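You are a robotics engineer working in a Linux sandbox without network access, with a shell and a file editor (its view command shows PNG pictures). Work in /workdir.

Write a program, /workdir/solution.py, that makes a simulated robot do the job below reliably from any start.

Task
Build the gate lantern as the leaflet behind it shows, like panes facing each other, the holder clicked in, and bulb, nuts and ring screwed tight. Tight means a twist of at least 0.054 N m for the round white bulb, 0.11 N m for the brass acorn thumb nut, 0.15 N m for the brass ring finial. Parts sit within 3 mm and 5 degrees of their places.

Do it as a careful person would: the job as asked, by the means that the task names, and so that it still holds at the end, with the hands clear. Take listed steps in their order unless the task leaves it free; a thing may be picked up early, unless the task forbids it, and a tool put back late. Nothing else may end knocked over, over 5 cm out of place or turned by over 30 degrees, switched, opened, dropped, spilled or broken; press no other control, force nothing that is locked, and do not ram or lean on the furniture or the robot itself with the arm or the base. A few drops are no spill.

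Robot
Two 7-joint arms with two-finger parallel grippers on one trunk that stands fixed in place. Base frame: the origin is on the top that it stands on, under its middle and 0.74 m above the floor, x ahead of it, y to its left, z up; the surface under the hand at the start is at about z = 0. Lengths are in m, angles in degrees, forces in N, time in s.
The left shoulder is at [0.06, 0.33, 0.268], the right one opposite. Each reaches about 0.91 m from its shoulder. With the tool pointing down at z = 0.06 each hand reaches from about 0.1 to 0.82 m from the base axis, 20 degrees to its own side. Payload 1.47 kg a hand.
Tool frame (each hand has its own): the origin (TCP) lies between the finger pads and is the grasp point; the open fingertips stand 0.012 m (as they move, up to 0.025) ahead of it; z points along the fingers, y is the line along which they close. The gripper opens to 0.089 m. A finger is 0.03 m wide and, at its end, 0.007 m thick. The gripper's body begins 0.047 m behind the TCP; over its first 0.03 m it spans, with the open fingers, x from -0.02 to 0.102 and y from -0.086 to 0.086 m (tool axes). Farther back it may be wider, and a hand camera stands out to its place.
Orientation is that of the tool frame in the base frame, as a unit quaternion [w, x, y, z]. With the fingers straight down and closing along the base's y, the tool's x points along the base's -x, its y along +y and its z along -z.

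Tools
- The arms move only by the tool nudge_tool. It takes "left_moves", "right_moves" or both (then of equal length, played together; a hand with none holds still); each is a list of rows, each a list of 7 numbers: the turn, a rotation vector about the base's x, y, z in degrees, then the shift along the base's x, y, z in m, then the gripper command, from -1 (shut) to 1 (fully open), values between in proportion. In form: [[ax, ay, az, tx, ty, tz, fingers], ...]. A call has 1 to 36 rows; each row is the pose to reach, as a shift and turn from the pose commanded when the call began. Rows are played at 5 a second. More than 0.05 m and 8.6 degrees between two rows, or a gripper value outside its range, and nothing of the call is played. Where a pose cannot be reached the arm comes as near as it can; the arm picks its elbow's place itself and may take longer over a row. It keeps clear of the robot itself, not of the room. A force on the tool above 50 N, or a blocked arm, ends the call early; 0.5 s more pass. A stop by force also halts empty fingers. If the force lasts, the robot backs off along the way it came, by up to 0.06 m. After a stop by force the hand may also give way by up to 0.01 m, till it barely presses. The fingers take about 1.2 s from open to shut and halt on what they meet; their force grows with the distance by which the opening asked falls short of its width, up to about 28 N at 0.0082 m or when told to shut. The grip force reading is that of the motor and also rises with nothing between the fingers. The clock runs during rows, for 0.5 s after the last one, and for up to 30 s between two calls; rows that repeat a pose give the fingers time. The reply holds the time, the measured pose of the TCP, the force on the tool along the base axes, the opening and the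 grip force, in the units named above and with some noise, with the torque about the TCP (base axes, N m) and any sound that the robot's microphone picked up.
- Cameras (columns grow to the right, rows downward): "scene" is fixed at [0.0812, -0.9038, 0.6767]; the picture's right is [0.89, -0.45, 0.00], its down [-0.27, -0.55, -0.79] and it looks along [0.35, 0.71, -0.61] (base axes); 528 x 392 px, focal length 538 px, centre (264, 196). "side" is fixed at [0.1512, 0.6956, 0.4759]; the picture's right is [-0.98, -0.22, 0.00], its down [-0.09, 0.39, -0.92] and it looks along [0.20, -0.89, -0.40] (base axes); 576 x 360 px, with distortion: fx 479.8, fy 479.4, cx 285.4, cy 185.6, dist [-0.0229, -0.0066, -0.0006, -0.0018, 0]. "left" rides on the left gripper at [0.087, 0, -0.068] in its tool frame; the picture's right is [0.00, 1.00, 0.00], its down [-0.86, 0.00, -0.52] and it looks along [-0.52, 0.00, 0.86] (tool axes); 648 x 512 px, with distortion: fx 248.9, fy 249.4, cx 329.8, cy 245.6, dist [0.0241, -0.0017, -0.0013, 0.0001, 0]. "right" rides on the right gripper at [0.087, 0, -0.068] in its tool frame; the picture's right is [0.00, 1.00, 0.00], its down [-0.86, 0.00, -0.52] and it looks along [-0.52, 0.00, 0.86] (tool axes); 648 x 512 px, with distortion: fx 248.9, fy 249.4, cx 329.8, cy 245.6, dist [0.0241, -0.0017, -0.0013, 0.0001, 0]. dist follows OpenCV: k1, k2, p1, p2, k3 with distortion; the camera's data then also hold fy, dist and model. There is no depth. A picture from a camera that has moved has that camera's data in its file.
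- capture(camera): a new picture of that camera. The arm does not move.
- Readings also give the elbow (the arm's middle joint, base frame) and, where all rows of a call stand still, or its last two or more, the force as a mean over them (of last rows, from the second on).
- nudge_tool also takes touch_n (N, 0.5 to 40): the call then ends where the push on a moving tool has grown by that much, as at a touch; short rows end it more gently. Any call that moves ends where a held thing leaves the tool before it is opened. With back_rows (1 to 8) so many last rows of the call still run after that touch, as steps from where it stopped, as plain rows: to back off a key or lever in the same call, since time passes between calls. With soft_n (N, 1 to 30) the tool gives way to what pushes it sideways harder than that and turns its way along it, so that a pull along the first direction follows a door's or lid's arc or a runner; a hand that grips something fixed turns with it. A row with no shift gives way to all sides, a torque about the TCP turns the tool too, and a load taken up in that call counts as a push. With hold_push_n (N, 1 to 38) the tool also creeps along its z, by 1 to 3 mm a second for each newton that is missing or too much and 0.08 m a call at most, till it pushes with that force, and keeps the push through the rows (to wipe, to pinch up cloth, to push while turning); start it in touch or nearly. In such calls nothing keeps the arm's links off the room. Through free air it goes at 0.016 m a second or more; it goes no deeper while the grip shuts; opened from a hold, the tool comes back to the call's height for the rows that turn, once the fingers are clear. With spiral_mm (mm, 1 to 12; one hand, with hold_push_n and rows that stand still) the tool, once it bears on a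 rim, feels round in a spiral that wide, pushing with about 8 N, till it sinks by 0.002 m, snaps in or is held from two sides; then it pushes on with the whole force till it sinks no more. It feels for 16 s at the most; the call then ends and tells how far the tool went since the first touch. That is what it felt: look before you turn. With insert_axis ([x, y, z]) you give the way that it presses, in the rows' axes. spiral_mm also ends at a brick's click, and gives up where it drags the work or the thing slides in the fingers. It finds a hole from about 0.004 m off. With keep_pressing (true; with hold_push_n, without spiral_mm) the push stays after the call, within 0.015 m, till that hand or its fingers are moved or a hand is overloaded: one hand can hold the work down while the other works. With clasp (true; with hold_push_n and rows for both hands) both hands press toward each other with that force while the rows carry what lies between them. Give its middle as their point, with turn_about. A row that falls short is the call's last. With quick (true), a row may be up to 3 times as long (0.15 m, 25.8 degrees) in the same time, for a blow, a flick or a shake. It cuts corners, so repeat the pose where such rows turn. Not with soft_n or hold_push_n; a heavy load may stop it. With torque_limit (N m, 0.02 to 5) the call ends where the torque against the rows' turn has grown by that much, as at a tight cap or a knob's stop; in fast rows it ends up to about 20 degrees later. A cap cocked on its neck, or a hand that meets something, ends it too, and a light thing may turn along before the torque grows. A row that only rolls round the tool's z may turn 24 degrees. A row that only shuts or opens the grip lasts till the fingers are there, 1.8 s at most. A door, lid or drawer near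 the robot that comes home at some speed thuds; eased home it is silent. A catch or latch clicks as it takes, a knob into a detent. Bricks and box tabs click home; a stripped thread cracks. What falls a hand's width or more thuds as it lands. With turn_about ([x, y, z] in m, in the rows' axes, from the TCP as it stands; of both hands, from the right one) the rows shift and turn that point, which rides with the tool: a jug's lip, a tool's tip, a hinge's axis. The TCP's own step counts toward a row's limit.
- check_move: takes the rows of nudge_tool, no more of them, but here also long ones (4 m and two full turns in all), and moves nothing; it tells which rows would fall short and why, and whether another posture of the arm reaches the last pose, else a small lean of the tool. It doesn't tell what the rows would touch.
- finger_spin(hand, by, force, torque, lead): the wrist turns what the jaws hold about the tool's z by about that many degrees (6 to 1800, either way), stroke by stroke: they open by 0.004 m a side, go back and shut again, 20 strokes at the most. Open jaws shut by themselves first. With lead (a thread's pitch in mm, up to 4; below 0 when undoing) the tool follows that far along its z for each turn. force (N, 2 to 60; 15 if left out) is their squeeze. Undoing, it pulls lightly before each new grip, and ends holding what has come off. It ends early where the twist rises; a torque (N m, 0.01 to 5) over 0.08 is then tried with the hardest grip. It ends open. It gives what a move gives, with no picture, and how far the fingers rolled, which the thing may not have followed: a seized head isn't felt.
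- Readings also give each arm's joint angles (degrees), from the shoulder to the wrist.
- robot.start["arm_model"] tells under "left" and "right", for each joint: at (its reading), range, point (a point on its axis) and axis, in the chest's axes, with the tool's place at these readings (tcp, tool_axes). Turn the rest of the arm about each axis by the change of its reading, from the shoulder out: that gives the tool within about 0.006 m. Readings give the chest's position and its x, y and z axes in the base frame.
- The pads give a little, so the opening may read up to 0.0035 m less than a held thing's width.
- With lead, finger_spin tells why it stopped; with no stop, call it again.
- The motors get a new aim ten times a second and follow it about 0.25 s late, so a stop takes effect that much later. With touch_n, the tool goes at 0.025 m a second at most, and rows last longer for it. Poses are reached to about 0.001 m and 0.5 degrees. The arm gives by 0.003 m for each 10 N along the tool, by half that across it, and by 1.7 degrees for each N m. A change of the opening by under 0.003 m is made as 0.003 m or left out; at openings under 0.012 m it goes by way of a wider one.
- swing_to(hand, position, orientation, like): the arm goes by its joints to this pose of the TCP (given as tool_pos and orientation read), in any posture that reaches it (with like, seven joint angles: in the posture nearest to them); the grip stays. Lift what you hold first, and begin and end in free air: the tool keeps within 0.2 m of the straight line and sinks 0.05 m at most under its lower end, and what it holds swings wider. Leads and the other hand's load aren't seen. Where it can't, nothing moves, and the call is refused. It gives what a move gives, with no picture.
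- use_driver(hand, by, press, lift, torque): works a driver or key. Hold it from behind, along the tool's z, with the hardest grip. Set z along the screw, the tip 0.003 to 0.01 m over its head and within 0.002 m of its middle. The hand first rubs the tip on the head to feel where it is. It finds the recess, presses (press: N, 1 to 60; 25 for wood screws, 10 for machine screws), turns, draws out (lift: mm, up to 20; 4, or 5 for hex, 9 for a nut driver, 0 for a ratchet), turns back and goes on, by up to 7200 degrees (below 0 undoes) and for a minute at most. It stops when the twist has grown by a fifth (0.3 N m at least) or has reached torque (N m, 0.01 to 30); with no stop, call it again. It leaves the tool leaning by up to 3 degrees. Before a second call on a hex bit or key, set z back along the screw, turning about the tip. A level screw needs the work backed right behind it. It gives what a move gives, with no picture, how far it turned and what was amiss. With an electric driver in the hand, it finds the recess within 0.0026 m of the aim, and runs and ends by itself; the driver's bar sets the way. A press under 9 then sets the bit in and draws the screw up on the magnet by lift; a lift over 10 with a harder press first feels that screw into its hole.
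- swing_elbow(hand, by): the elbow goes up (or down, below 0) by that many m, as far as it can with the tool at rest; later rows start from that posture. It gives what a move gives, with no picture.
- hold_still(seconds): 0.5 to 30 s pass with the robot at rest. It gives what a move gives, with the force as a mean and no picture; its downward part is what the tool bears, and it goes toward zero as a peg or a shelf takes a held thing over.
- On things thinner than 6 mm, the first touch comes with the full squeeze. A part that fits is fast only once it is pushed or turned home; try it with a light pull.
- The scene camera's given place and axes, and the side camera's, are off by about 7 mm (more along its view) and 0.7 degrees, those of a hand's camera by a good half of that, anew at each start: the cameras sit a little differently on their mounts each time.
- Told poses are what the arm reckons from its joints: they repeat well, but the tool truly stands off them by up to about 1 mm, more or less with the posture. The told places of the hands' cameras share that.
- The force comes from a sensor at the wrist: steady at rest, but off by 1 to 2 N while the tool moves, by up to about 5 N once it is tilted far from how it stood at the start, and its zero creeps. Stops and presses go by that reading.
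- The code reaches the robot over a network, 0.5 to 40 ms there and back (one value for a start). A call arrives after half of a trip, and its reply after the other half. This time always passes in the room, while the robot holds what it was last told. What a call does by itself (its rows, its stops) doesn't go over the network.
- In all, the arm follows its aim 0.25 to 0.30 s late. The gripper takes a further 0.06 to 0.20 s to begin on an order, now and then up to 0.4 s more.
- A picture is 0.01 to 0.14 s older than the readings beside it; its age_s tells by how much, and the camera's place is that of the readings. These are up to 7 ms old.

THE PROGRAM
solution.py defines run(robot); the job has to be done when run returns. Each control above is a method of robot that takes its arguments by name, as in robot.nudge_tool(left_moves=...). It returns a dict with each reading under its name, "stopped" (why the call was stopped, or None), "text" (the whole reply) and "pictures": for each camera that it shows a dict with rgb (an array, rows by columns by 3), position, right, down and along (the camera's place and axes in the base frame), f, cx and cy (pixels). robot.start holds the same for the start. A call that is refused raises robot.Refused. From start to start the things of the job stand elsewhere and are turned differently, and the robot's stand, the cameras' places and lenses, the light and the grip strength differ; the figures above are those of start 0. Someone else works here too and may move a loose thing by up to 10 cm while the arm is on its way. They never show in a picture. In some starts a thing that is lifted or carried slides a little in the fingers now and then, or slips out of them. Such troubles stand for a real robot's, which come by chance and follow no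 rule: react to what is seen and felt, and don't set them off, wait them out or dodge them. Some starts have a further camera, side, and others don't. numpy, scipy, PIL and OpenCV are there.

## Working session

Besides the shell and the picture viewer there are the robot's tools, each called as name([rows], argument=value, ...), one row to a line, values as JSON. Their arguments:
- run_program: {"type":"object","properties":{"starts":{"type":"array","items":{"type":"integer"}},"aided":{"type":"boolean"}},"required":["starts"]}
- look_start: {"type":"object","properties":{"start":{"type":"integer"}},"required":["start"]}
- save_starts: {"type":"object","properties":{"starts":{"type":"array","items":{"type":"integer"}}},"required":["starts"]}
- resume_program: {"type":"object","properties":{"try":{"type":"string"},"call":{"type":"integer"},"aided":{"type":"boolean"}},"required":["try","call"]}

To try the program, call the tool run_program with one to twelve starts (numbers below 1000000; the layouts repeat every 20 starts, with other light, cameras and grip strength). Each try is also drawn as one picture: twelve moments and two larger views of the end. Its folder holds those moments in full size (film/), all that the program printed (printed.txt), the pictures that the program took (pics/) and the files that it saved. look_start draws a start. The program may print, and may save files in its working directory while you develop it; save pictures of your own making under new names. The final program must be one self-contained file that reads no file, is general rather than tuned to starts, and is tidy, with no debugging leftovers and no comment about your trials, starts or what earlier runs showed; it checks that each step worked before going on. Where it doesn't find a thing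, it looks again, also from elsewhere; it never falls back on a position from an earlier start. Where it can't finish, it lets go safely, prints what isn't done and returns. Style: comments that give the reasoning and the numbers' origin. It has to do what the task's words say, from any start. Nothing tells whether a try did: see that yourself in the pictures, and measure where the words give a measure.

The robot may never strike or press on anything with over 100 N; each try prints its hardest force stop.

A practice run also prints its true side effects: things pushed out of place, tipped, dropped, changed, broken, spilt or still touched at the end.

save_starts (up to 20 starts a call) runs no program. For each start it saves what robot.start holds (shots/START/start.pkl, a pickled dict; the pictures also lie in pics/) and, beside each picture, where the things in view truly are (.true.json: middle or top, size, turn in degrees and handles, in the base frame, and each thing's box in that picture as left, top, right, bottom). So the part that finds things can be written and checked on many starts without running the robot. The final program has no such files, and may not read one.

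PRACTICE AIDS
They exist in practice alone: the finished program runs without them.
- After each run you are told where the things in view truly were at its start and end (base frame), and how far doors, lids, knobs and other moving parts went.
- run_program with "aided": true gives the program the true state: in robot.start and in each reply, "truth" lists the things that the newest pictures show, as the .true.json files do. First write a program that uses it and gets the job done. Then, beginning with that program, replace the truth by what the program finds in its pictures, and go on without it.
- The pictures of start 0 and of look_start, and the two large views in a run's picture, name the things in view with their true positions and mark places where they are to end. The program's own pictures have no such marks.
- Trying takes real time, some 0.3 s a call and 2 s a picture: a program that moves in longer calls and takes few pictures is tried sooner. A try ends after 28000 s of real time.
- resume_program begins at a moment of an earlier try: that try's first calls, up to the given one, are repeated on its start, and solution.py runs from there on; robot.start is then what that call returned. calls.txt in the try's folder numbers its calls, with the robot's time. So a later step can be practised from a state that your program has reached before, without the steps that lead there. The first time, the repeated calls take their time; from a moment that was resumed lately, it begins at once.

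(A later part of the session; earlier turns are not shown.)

View /workdir/v/a.png

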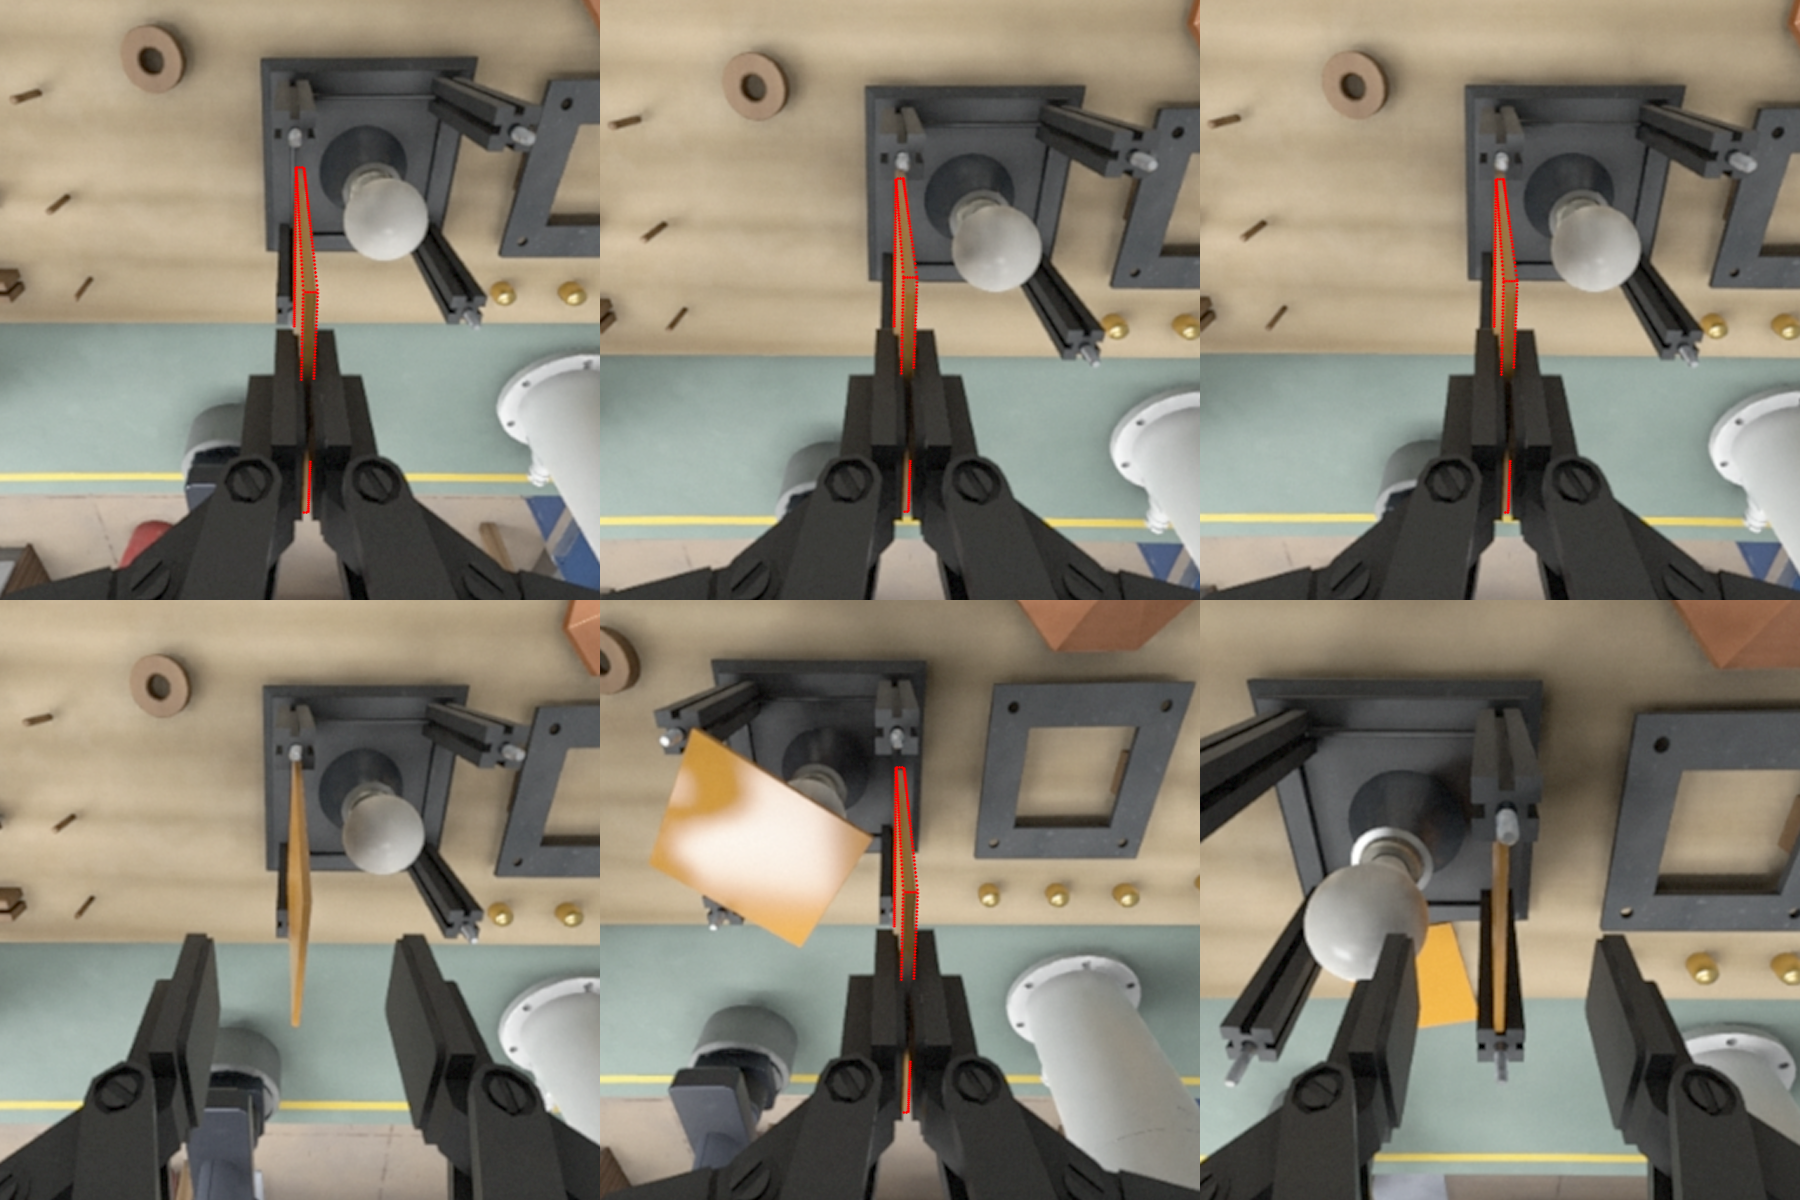

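```bash
cd /workdir; awk '/Trouble-DROP nut/{f=1} f' runs/032_start58/log.txt | grep "FELL\|grip\|seen\|Trouble\|stock\|on guide" | cut -c1-250 | head -50; grep -B8 "Trouble-DROP nut" runs/032_start58/log.txt | sed 's/Mz=.*ez=/ /' | cut -c1-220; echo; grep -B12 -A3 "Trouble-DROP ring" runs/032_start53/log.txt | sed 's/Mz=//;s/j=.*ez=/ /' | cut -c1-220; grep FELL runs/032_start53/log.txt | cut -c1-200
```

```text
Trouble-DROP nut tool [ 0.328 -0.136  0.202] foot z 0.173
Trouble: the nut slipped out of the fingers.
    FELL [([0.245, -0.13, 0.021], -90.0, 0), ([0.245, -0.185, 0.021], -90.0, 0)]
    FELL [([0.245, -0.13, 0.021], -90.0, 0), ([0.245, -0.185, 0.021], -90.0, 0)]
    FELL [([0.245, -0.13, 0.021], -90.0, 0), ([0.245, -0.185, 0.021], -90.0, 0)]
    FELL [([0.245, -0.13, 0.021], -90.0, 0), ([0.245, -0.185, 0.021], -90.0, 0)]
  on guide nut [-6.8 -0.6 -0.3] 0.7 0.16
  stock [('roof', 0.63), ('rain', 0.78), ('ring', 0.47), ('nut', 0.71), ('nut', 0.69), ('nut', 0.39)]
  grip right 6.0 2.5 0.04  -47 12 [ 0.   0.  27.5] [ 0. -0. -1.] [1. 0. 0.]
  seen [-0.6  0.5  0. ] [-0.  0.  0.] 0.46
  grip right 6.0 2.5 0.04  -47 12 [ 0.   0.  27.5] [ 0. -0. -1.] [1. 0. 0.]
  grip right 6.0 2.5 0.05  -38 12 [ 0.   0.  27.5] [ 0.  0. -1.] [1. 0. 0.]
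  seen [-0.5  1.  -0. ] [-0. -0. -0.] 0.45
  grip right 6.0 2.5 0.05  -38 12 [ 0.   0.  27.5] [ 0. -0. -1.] [1. 0. 0.]
  grip right 5.0 2.5 0.14  -6 12 [ 0.   0.  27.5] [-0. -0. -1.] [0.87 0.5  0.  ]
  seen [-2.3 -1.3 -0. ] [-0.  0.  0.] 0.28
Trouble: the nut is not where it was.
  on guide nut [ 1.3 -2.8  4.8] 0.9 0.12
  stock [('roof', 0.6), ('rain', 0.77), ('ring', 0.49), ('nut', 0.4)]
  grip right 5.0 2.5 0.14  -6 12 [ 0.   0.  27.5] [-0.  0. -1.] [0.87 0.5  0.  ]
  seen [-1.3  0.4 -0. ] [-0.  0. -0.] 0.28
Trouble: the nut is not where it was.
  on guide nut [ 1.  -2.5  4.8] 0.7 0.13
  stock [('roof', 0.6), ('rain', 0.79), ('ring', 0.47), ('nut', 0.37)]
  grip right 5.0 2.5 0.14  -6 12 [ 0.   0.  27.5] [ 0.  0. -1.] [0.87 0.5  0.  ]
  seen [-2.7 -1.9  0. ] [-0. -0.  0.] 0.24
Trouble: the nut is not where it was.
  on guide nut [ 1.1 -2.5  4.6] 0.6 0.13
  stock [('roof', 0.62), ('rain', 0.79), ('ring', 0.48), ('nut', 0.38)]
  grip right 5.0 2.5 0.14  -6 12 [ 0.   0.  27.5] [ 0.  0. -1.] [0.87 0.5  0.  ]
  seen [-2.8  1.1 -0. ] [ 0.  0. -0.] 0.38
  grip right 6.0 2.5 0.14  -7 12 [ 0.   0.  27.5] [ 0.  0. -1.] [0.87 0.5  0.  ]
Trouble: the fingers did not close on the nut.
  on guide nut [ 0.1 -2.7  4.3] 1.5 0.14
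  stock [('roof', 0.63), ('rain', 0.77), ('ring', 0.49), ('nut', 0.39)]
  grip right 5.0 2.5 0.26  9 12 [-0.6 -0.6 29.3] [ 0.1   0.1  -0.99] [0.7  0.7  0.14]
  seen [-0.9 -0.3 -0. ] [-0.  0. -0.] 0.47
  grip right 5.3 2.6 0.26  9 12 [-0.6 -0.6 29.3] [ 0.1   0.1  -0.99] [0.7  0.7  0.14]
Trouble: the fingers did not close on the nut.
  on guide nut [ 0.9 -2.3  4.5] 0.4 0.12
  stock [('roof', 0.63), ('rain', 0.79), ('ring', 0.48), ('nut', 0.42)]
  grip right 6.0 2.5 0.14  -6 12 [ 0.7  0.4 29.3] [-0.12 -0.07 -0.99] [ 0.86  0.5  -0.14]
  seen [-2.9  1.4 -0. ] [-0. -0. -0.] 0.3
Trouble: the nut is not where it was.
  on guide nut [ 0.8 -2.5  4.3] 0.9 0.13
  stock [('roof', 0.62), ('rain', 0.78), ('ring', 0.5), ('nut', 0.4)]
  grip right 6.0 2.5 0.14  -6 12 [ 0.   0.  27.5] [-0.  0. -1.] [0.87 0.5  0.  ]
  seen [-2.3  1.2 -0. ] [ 0.  0. -0.] 0.36
  grip right 4.8 2.5 0.07  -21 12 [ 0.   0.  27.5] [-0.  0. -1.] [0.97 0.26 0.  ]
Trouble: the fingers did not close on the nut.
  seen [-1.   1.3 -0. ] [ 0.  0. -0.] 0.59
  grip right 6.0 2.6 0.13  -26 12 [ 0.8  0.  29.3] [-0.14  0.   -0.99] [ 0.99  0.   -0.14]
   [301] t=603.6 nudge r 3  p=[249.3, -239.7, 63.4] F=[0.0, -0.4, 0.5]  0.55 
   [302] t=605.2 nudge r 5 {'touch_n': 4.0} p=[246.3, -239.9, 41.3] F=[0.1, 0.1, 0.2]  0.56 
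   [303] t=606.6 nudge r 1  p=[246.3, -239.9, 41.2] F=[0.2, 0.1, 0.2]  0.56 
   [304] t=608.0 nudge r 4  p=[246.6, -239.8, 71.3] F=[0.0, -0.2, 0.0]  0.54 
  place score -275.9
   [305] t=612.1 nudge r 32  p=[329.7, -136.4, 202.2] F=[0.5, -0.3, 0.0]  0.55 heard: thud stopped in row 19: the held thing left the tool; the commanded pose is now the measured one
Trouble-DROP nut tool [ 0.328 -0.136  0.202] foot z 0.173

STATE 18_510 at call 510
== SEAT 18 ring finial
  grip right 6.0 3.0 0.07  78 12 [-17.2  -1.6  -7.4] [ 0. -0. -1.] [ 0.24  0.02 -0.97]
   [511] t=1101.5 nudge r 15  p=[441.9, -357.3, 74.0] F=[-0.3, 0.2, 0.3] 0.02 w=56.8/0.0  0.52 
   [512] capture right
  seen [-1.5 -1.9 -3.3] [0.7 1.6 0.2] 0.68
  grip right 6.0 3.0 0.07  78 12 [-17.2  -2.2  -7.4] [ 0.  0. -1.] [ 0.25  0.03 -0.97]
   [513] t=1103.5 nudge r 3  p=[441.5, -359.0, 70.5] F=[-0.3, -0.2, 0.4] 0.01 w=38.1/0.1  0.52 
   [514] t=1105.2 nudge r 6 {'touch_n': 4.0} p=[441.9, -358.1, 41.7] F=[0.0, -0.2, 0.4] 0.01 w=38.1/0.0  0.51 
   [515] t=1106.6 nudge r 1  p=[441.8, -358.4, 41.6] F=[0.0, 0.2, 0.5] 0.02 w=25.6/19.6  0.51 
   [516] t=1107.9 nudge r 4  p=[441.9, -359.2, 71.8] F=[-0.3, -0.1, -0.3] 0.01 w=25.6/19.6  0.52 
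   [517] t=1109.4 nudge r 33  p=[441.7, -358.9, 259.0] F=[0.1, -0.2, 0.4] 0.01 w=16.8/0.1  0.51 heard: thud stopped in row 5: the held thing left the tool; the commanded pose is now the measured one
Trouble-DROP ring finial tool [ 0.441 -0.36   0.259] foot z 0.24
Trouble: the ring finial slipped out of the fingers.
   [518] t=1110.4 nudge r 1  p=[441.7, -358.5, 258.8] F=[-0.2, 0.0, 0.3] 0.01 w=24.8/0.0  0.51 
    FELL []
    FELL [([0.35, -0.008, 0.08], 0.0, 0), ([0.395, 0.253, 0.056], -90.0, 0)]
    FELL [([0.35, -0.008, 0.08], 0.0, 0), ([0.395, 0.253, 0.056], -90.0, 0)]
    FELL [([0.35, -0.008, 0.08], 0.0, 0), ([0.395, 0.253, 0.056], -90.0, 0)]
    FELL [([0.35, -0.008, 0.08], 0.0, 0), ([0.395, 0.253, 0.056], -90.0, 0)]
    FELL []
    FELL []
    FELL []
    FELL []
```

```bash
cd /workdir; f() { sed 's/Mz=//;s/j=.*ez=/ /' | cut -c1-${1:-200}; }; echo 45; grep -B9 "Trouble: the fingers did not get" runs/032_start45/log.txt | f 260; echo 57; grep -B14 "Trouble: the nut is not seen" runs/032_start57/log.txt | f; awk '/Trouble: the nut is not seen/{f=1} f' runs/032_start57/log.txt | grep "grip\|seen\|Trouble\|stock\|on guide\|stroke\|CONF" | head -20 | f; echo 59;  grep "seen\|Trouble\|stock\|on guide\|mouth\|SEAT\|grip" runs/032_start59/log.txt | head -36 | f 330
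```

```text
45
   [238] capture right
  seen [ 1.3 -0.4  0. ] [ 0.  -0.   0.2] 0.66
  grip right 6.0 3.0 0.23  -107 12 [-46.5   0.   26.1] [ 0. -0. -1.] [-0. -1.  0.]
   [239] t=452.4 nudge r 11  p=[249.0, -270.7, 69.5] F=[0.5, -0.1, -0.7] 0.02 w=56.8/0.1  0.50 
   [240] capture right
  seen [-0.7 -0.2  0. ] [ 0.  -0.  -0.2] 0.63
  grip right 6.0 3.0 0.23  -108 12 [-46.5   0.   26.1] [ 0.  0. -1.] [-0. -1.  0.]
   [241] t=454.1 nudge r 3  p=[249.3, -269.1, 68.7] F=[0.6, 0.4, -0.4] 0.03 w=36.8/0.1  0.51 
   [242] t=454.9 nudge r 3 {'touch_n': 4.0} p=[249.4, -269.1, 67.5] F=[0.3, 0.3, -0.6] 0.03 w=36.8/0.2  0.51 right hand out of reach, approached as far as the arm can: row 1 (row 1: the arm would meet the robot's body; short by 0.004 m and 0.0 degrees)
Trouble: the fingers did not get round the top frame.
57
  seated with -29 left
   [323] t=670.7 nudge r 10  p=[346.8, -108.6, 158.1] F=[-0.1, 0.0, 0.1] 0.01 w=25.6/0.2  0.56 
   [324] t=671.9 nudge r 1  p=[346.9, -108.3, 158.0] F=[0.1, 0.6, 0.0] 0.03 w=16.8/27.8  0.56 
   [325] t=673.0 nudge r 3  p=[346.9, -108.4, 158.0] F=[0.2, 0.8, 0.2] 0.02 w=16.8/27.5  0.56 
   [326] t=676.4 nudge r 20 {'torque_limit': 0.132} p=[347.0, -108.4, 158.0] F=[0.0, -0.3, 0.5] -0.04 w=16.8/27.9  0.56 stopped in row 6: the torque grew by the amount asked; the commanded pose is now
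  stroke 16 3 {'torque_limit': 0.132} -0.3 [ 0.  -0.3  0.5] [-0.03 -0.04 -0.04] True
   [327] t=681.0 nudge r 20  p=[346.4, -109.0, 157.7] F=[2.4, -1.4, 0.1] 0.12 w=16.8/28.0  0.56 
  stroke 120 6 {} -0.6 [ 2.4 -1.4  0.1] [-0.02 -0.05  0.12] False
   [328] t=682.1 nudge r 1  p=[346.4, -109.0, 157.6] F=[-0.1, -0.2, 0.0] 0.01 w=28.9/0.1  0.56 
   [329] t=683.3 nudge r 3  p=[345.8, -108.9, 187.7] F=[0.0, -0.1, 0.2] 0.0 w=28.9/0.1  0.56 
   [330] t=684.5 nudge r 1  p=[345.8, -108.9, 187.7] F=[0.1, -0.1, 0.0] 0.01 w=50.1/0.0  0.56 
   [331] capture right
  lantern [ 300.85 -154.11   11.61] [-0.   -0.02  0.54] 0.62
  CONFIRM nut [0.5 0.1 2.7] 0.0 0.77
Trouble: the nut is not seen in its place.
Trouble: the nut is not seen in its place.
  on guide nut [ 0.1 -1.   0.9] 1.6 0.63
  stock [('roof', 0.59), ('rain', 0.77), ('ring', 0.53), ('nut', 0.74), ('nut', 0.73), ('nut', 0.63), ('nut', 0.6)]
  grip left 2.9 3.0 0.01  42 12 [ 0.   0.  27.5] [ 0.03 -0.01 -1.  ] [ 0.97 -0.26  0.  ]
  seen [ 1.4  0.3 -0. ] [-0.  0. -0.] 0.5
  grip left 3.0 3.0 0.01  42 12 [ 0.   0.  27.5] [ 0.03 -0.01 -1.  ] [ 0.97 -0.26  0.  ]
  stroke 1 6 {'torque_limit': 0.07} 0.7 [-0.9 -0.8 -0.2] [-0.04  0.03 -0.07] True
  stroke 2 3 {'torque_limit': 0.132} 0.7 [ 0.4 -1.2 -0.6] [ 0.1   0.03 -0.1 ] True
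  stroke 120 6 {} 0.5 [-2.4  0.7  0.5] [0.03 0.09 0.09] False
  CONFIRM nut [ 0.7 -0.9 -0.3] 0.0 0.44
  grip right 6.0 2.5 0.17  2 12 [ 3.8  0.  31.4] [-0.41 -0.   -0.91] [ 0.91  0.   -0.41]
  seen [-1.8 -5.1 -0. ] [-0. -0. -0.] 0.17
Trouble: the nut is not where it was.
  on guide nut [-0.3  6.6 -0.6] 0.7 0.16
  stock [('roof', 0.6), ('rain', 0.78), ('ring', 0.53), ('nut', 0.75), ('nut', 0.74), ('nut', 0.63)]
  grip right 6.0 2.6 0.11  -21 12 [ 2.7 -2.7 31.4] [-0.29  0.29 -0.91] [ 0.65 -0.65 -0.41]
  seen [-2.3  0.1  0. ] [0. 0. 0.] 0.76
  grip right 6.0 2.5 0.12  -21 12 [ 2.7 -2.7 31.4] [-0.29  0.29 -0.91] [ 0.65 -0.65 -0.41]
  stroke 288 8 {} 4.0 [-1.   1.   2.2] [0.04 0.04 0.04] False
  stroke 288 16 {'torque_limit': 0.07} 4.1 [-1.2 -3.4  0.9] [-0.06 -0.03  0.02] False
59
  stock [('top ', 0.69), ('roof', 0.63), ('post', 0.63), ('post', 0.62), ('post', 0.57), ('post', 0.55), ('rain', 0.69), ('ambe', 0.72), ('ambe', 0.69), ('bulb', 0.68), ('opal', 0.72), ('opal', 0.57), ('lamp', 0.52), ('refl', 0.45), ('ring', 0.4), ('nut', 0.62), ('nut', 0.6), ('nut', 0.58), ('nut', 0.57)]
== SEAT 0 lamp holder
  grip left 6.0 3.0 0.0  -1 12 [-17.8   0.    8.9] [-0. -0. -1.] [-0.01  0.    1.  ]
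  seen [-0.9 -0.7 -0.1] [-0.2 -0.1 -0.2] 0.66
  grip left 6.0 3.0 0.0  -1 12 [-17.8  -0.    8.9] [ 0. -0. -1.] [-0. -0.  1.]
  mouth 6.618854522705078 7.1
  grip left 5.4 3.0 0.0  2 12 [17.8 -0.  -5.9] [ 0. -0. -1.] [ 0. -0. -1.]
  seen [ 4.2  1.1 -0. ] [ 0.   0.  -3.2] -0.04
Trouble: the lamp holder is not where it was.
  on guide lamp holder [-1.8 -2.  13.5] 1.4 0.1
  stock [('top ', 0.72), ('roof', 0.64), ('post', 0.67), ('post', 0.64), ('post', 0.63), ('post', 0.62), ('rain', 0.66), ('ambe', 0.74), ('ambe', 0.71), ('bulb', 0.71), ('opal', 0.73), ('opal', 0.59), ('ring', 0.43), ('nut', 0.73), ('nut', 0.72), ('nut', 0.72), ('nut', 0.68)]
== SEAT 0 lamp holder
Trouble: no lamp holder is in sight.
  on guide lamp holder [ 1.6 -1.9 13.2] 1.6 0.1
  stock [('top ', 0.73), ('roof', 0.63), ('post', 0.67), ('post', 0.66), ('post', 0.63), ('post', 0.6), ('rain', 0.62), ('ambe', 0.7), ('ambe', 0.69), ('bulb', 0.73), ('opal', 0.71), ('opal', 0.56), ('lamp', 0.38), ('ring', 0.43), ('nut', 0.72), ('nut', 0.71), ('nut', 0.71), ('nut', 0.66)]
== SEAT 0 lamp holder
  grip right 6.0 3.0 0.03  61 12 [-17.8  -0.    6. ] [ 0. -0. -1.] [-0. -0. -1.]
  seen [ 1.4 -1.8  0.1] [0.5 0.4 0.2] 0.87
  grip right 6.0 3.0 0.03  62 12 [-17.8  -0.    8.8] [ 0. -0. -1.] [ 0.01  0.   -1.  ]
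  mouth 6.877470016479492 7.1
  grip left 5.1 2.4 0.0  3 12 [17.3 -0.   4.6] [-0.16  0.2  -0.97] [-0.25  0.   -0.97]
  seen [-5.2 -1.4 -0.1] [-0.1 -0.1 -1.2] 0.48
  grip left 5.9 3.0 0.0  2 12 [19.7  0.   3.9] [-0.16  0.21 -0.97] [-0.25 -0.   -0.97]
  mouth 7.332404136657715 6.877470016479492
== SEAT 1 reflector
Trouble: no reflector is in sight.
  on guide reflector [-2.1  1.3  3.2] 2.0 0.26
  stock [('top ', 0.7), ('roof', 0.64), ('post', 0.67), ('post', 0.64), ('post', 0.63), ('post', 0.62), ('rain', 0.63), ('ambe', 0.72), ('ambe', 0.69), ('bulb', 0.75), ('opal', 0.73), ('opal', 0.58), ('refl', 0.41), ('ring', 0.44), ('nut', 0.72), ('nut', 0.71), ('nut', 0.7), ('nut', 0.63)]
== SEAT 1 reflector
  grip right 6.0 3.0 0.05  -32 12 [ 0.   0.  54.4] [-0. -0. -1.] [1. 0. 0.]
  seen [-0.3 -0.2  0. ] [-0.  0.  0.] 0.74
  grip right 6.0 3.0 0.05  -32 12 [ 0.   0.  54.4] [-0. -0. -1.] [1. 0. 0.]
== SEAT 2 bulb
  grip left 6.0 3.0 0.0  -9 12 [ 0.   0.  68.8] [ 0. -0. -1.] [ 0.71 -0.71  0.  ]
  seen [-0.6  0.6  0. ] [0. 0. 0.] 0.69
  grip left 6.0 3.0 0.0  -9 12 [ 0.   0.  68.8] [-0. -0. -1.] [ 0.71 -0.71  0.  ]
```

```bash
cd /workdir; f() { sed 's/Mz=//;s/j=.*ez=/ /' | cut -c1-${1:-200}; }; awk '/SEAT 18/{f=1} f' runs/032_start52/log.txt | grep -B7 "Trouble" | f 190; awk '/SEAT 18/{f=1} f' runs/032_start52/log.txt | grep "stock\|offered\|load\|grip" | f;  grep -h "mouth" runs/032_start*/log.txt
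```

```text
   [541] t=1153.9 nudge r 32  p=[467.6, -341.3, 73.8] F=[0.0, 1.0, -0.6] 0.0 w=57.2/0.0  0.55 
   [542] capture right
  seen [ 1.6 -1.7 -0.1] [ 8.6  2.7 -8.7] 0.57
  grip right 6.0 3.0 0.25  106 12 [-12.2  -3.3 -12.6] [ 0.14  0.05 -0.99] [ 0.68  0.19 -0.71]
   [543] t=1156.6 nudge r 6  p=[465.0, -347.7, 70.3] F=[0.3, 0.9, -0.1] 0.0 w=37.1/0.1  0.56 
   [544] t=1158.4 nudge r 6 {'touch_n': 4.0} p=[468.4, -346.0, 45.1] F=[-0.2, 0.7, -0.4] -0.02 w=37.1/0.0  0.55 
   [545] t=1159.8 nudge r 1  p=[468.5, -346.1, 45.2] F=[0.2, 0.6, 0.2] -0.02 w=27.4/25.3  0.55 
Trouble: the fingers did not close on the ring finial.
--
   [582] t=1239.0 nudge r 33  p=[465.1, -348.7, 71.1] F=[0.3, 0.9, 0.2] -0.01 w=58.0/0.1  0.56 
   [583] capture right
  seen [-4.8  7.6 -5.9] [-6.9 -0.8  6.1] 0.52
  grip right 6.0 3.0 0.5  126 12 [-13.5  -2.6 -14.4] [-0.  0. -1.] [ 0.63  0.12 -0.77]
   [584] t=1247.5 nudge r 36  p=[464.1, -337.1, 66.9] F=[0.2, 0.8, 0.5] 0.01 w=58.0/0.0  0.56 
   [585] capture right
  seen [ 4.3 -3.4 -2.6] [2.9 7.  1. ] 0.14
Trouble: the ring finial is not where it was.
--
   [627] capture right
  load [-0.44 -0.23 -2.96] [-0.01 -8.85 -0.  ] [0.41 0.62] -8 -3
   [628] t=1335.4 nudge l 14  p=[359.3, 77.6, 324.4] F=[0.2, -1.3, 0.1] -0.02 w=38.5/0.1  0.52 
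   [629] capture left
  offered [-0.2  0.5 -0.3] [-0.5 -0.6  0.1] [0.2734488]
   [630] t=1336.9 nudge l 4  p=[360.0, 73.9, 338.2] F=[0.4, -1.3, 0.2] -0.03 w=18.4/0.1  0.52 
   [631] t=1338.8 nudge l 8 {'touch_n': 4.0} p=[360.5, 54.2, 330.4] F=[0.4, -1.2, 0.3] -0.02 w=18.4/0.1  0.53 stopped in row 7: TOUCH
Trouble: the fingers met something by the ring finial.
  grip right 6.0 3.0 0.01  -52 12 [-13.9  -1.8 -11.1] [-0.  0. -1.] [-0.61 -0.08  0.78]
  grip right 5.9 3.0 0.43  121 12 [-14.4  -1.3 -13.5] [-0.  0. -1.] [ 0.59  0.05 -0.81]
  grip right 6.0 3.0 0.25  106 12 [-12.2  -3.3 -12.6] [ 0.14  0.05 -0.99] [ 0.68  0.19 -0.71]
  stock [('ring', 0.49)]
  grip right 6.0 3.0 0.39  118 12 [-13.1  -5.2 -13.9] [ 0.14  0.08 -0.99] [ 0.57  0.22 -0.79]
  grip right 6.0 3.0 0.03  -64 12 [-11.8  -4.  -12.8] [ 0.13  0.07 -0.99] [-0.68 -0.23  0.7 ]
  grip right 6.0 3.0 0.5  126 12 [-13.5  -2.6 -14.4] [-0.  0. -1.] [ 0.63  0.12 -0.77]
  stock [('ring', 0.49)]
  grip right 6.0 3.0 0.48  125 12 [-13.9  -1.8 -14. ] [-0. -0. -1.] [ 0.61  0.08 -0.79]
  grip right 5.9 3.0 0.38  118 12 [ -8.5  -1.1 -15.7] [ 0.11 -0.23 -0.97] [ 0.87  0.11 -0.48]
  load [-0.44 -0.23 -2.96] [-0.01 -8.85 -0.  ] [0.41 0.62] -8 -3
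  offered [-0.2  0.5 -0.3] [-0.5 -0.6  0.1] [0.2734488]
  stock [('ring', 0.49)]
  grip right 6.0 3.0 0.01  -50 12 [-13.9  -1.7 -11.1] [-0. -0. -1.] [-0.62 -0.07  0.78]
  grip right 6.0 3.0 0.01  -52 12 [-14.4  -1.5 -13.4] [-0. -0. -1.] [-0.58 -0.06  0.81]
  load [-0.1   0.18  0.06] [ 0.   -0.09 -0.01] [0.56 0.55] 0 0
  offered [0.4 0.8 0.7] [-3.5  0.3  0.2] [0.47407687]
  load [-0.03 -0.17 -0.15] [-0.09  1.26 -0.2 ] [0.65 0.63] 0 -1
  load [ 0.32  0.03 -0.03] [-0.02  0.99 -0.14] [0.66 0.66] 0 0
  mouth 7.38287615776062 7.1
  mouth 6.419074058532715 7.1
  mouth 7.388896465301514 6.419074058532715
  mouth 6.618854522705078 7.1
  mouth 6.877470016479492 7.1
  mouth 7.332404136657715 6.877470016479492
```

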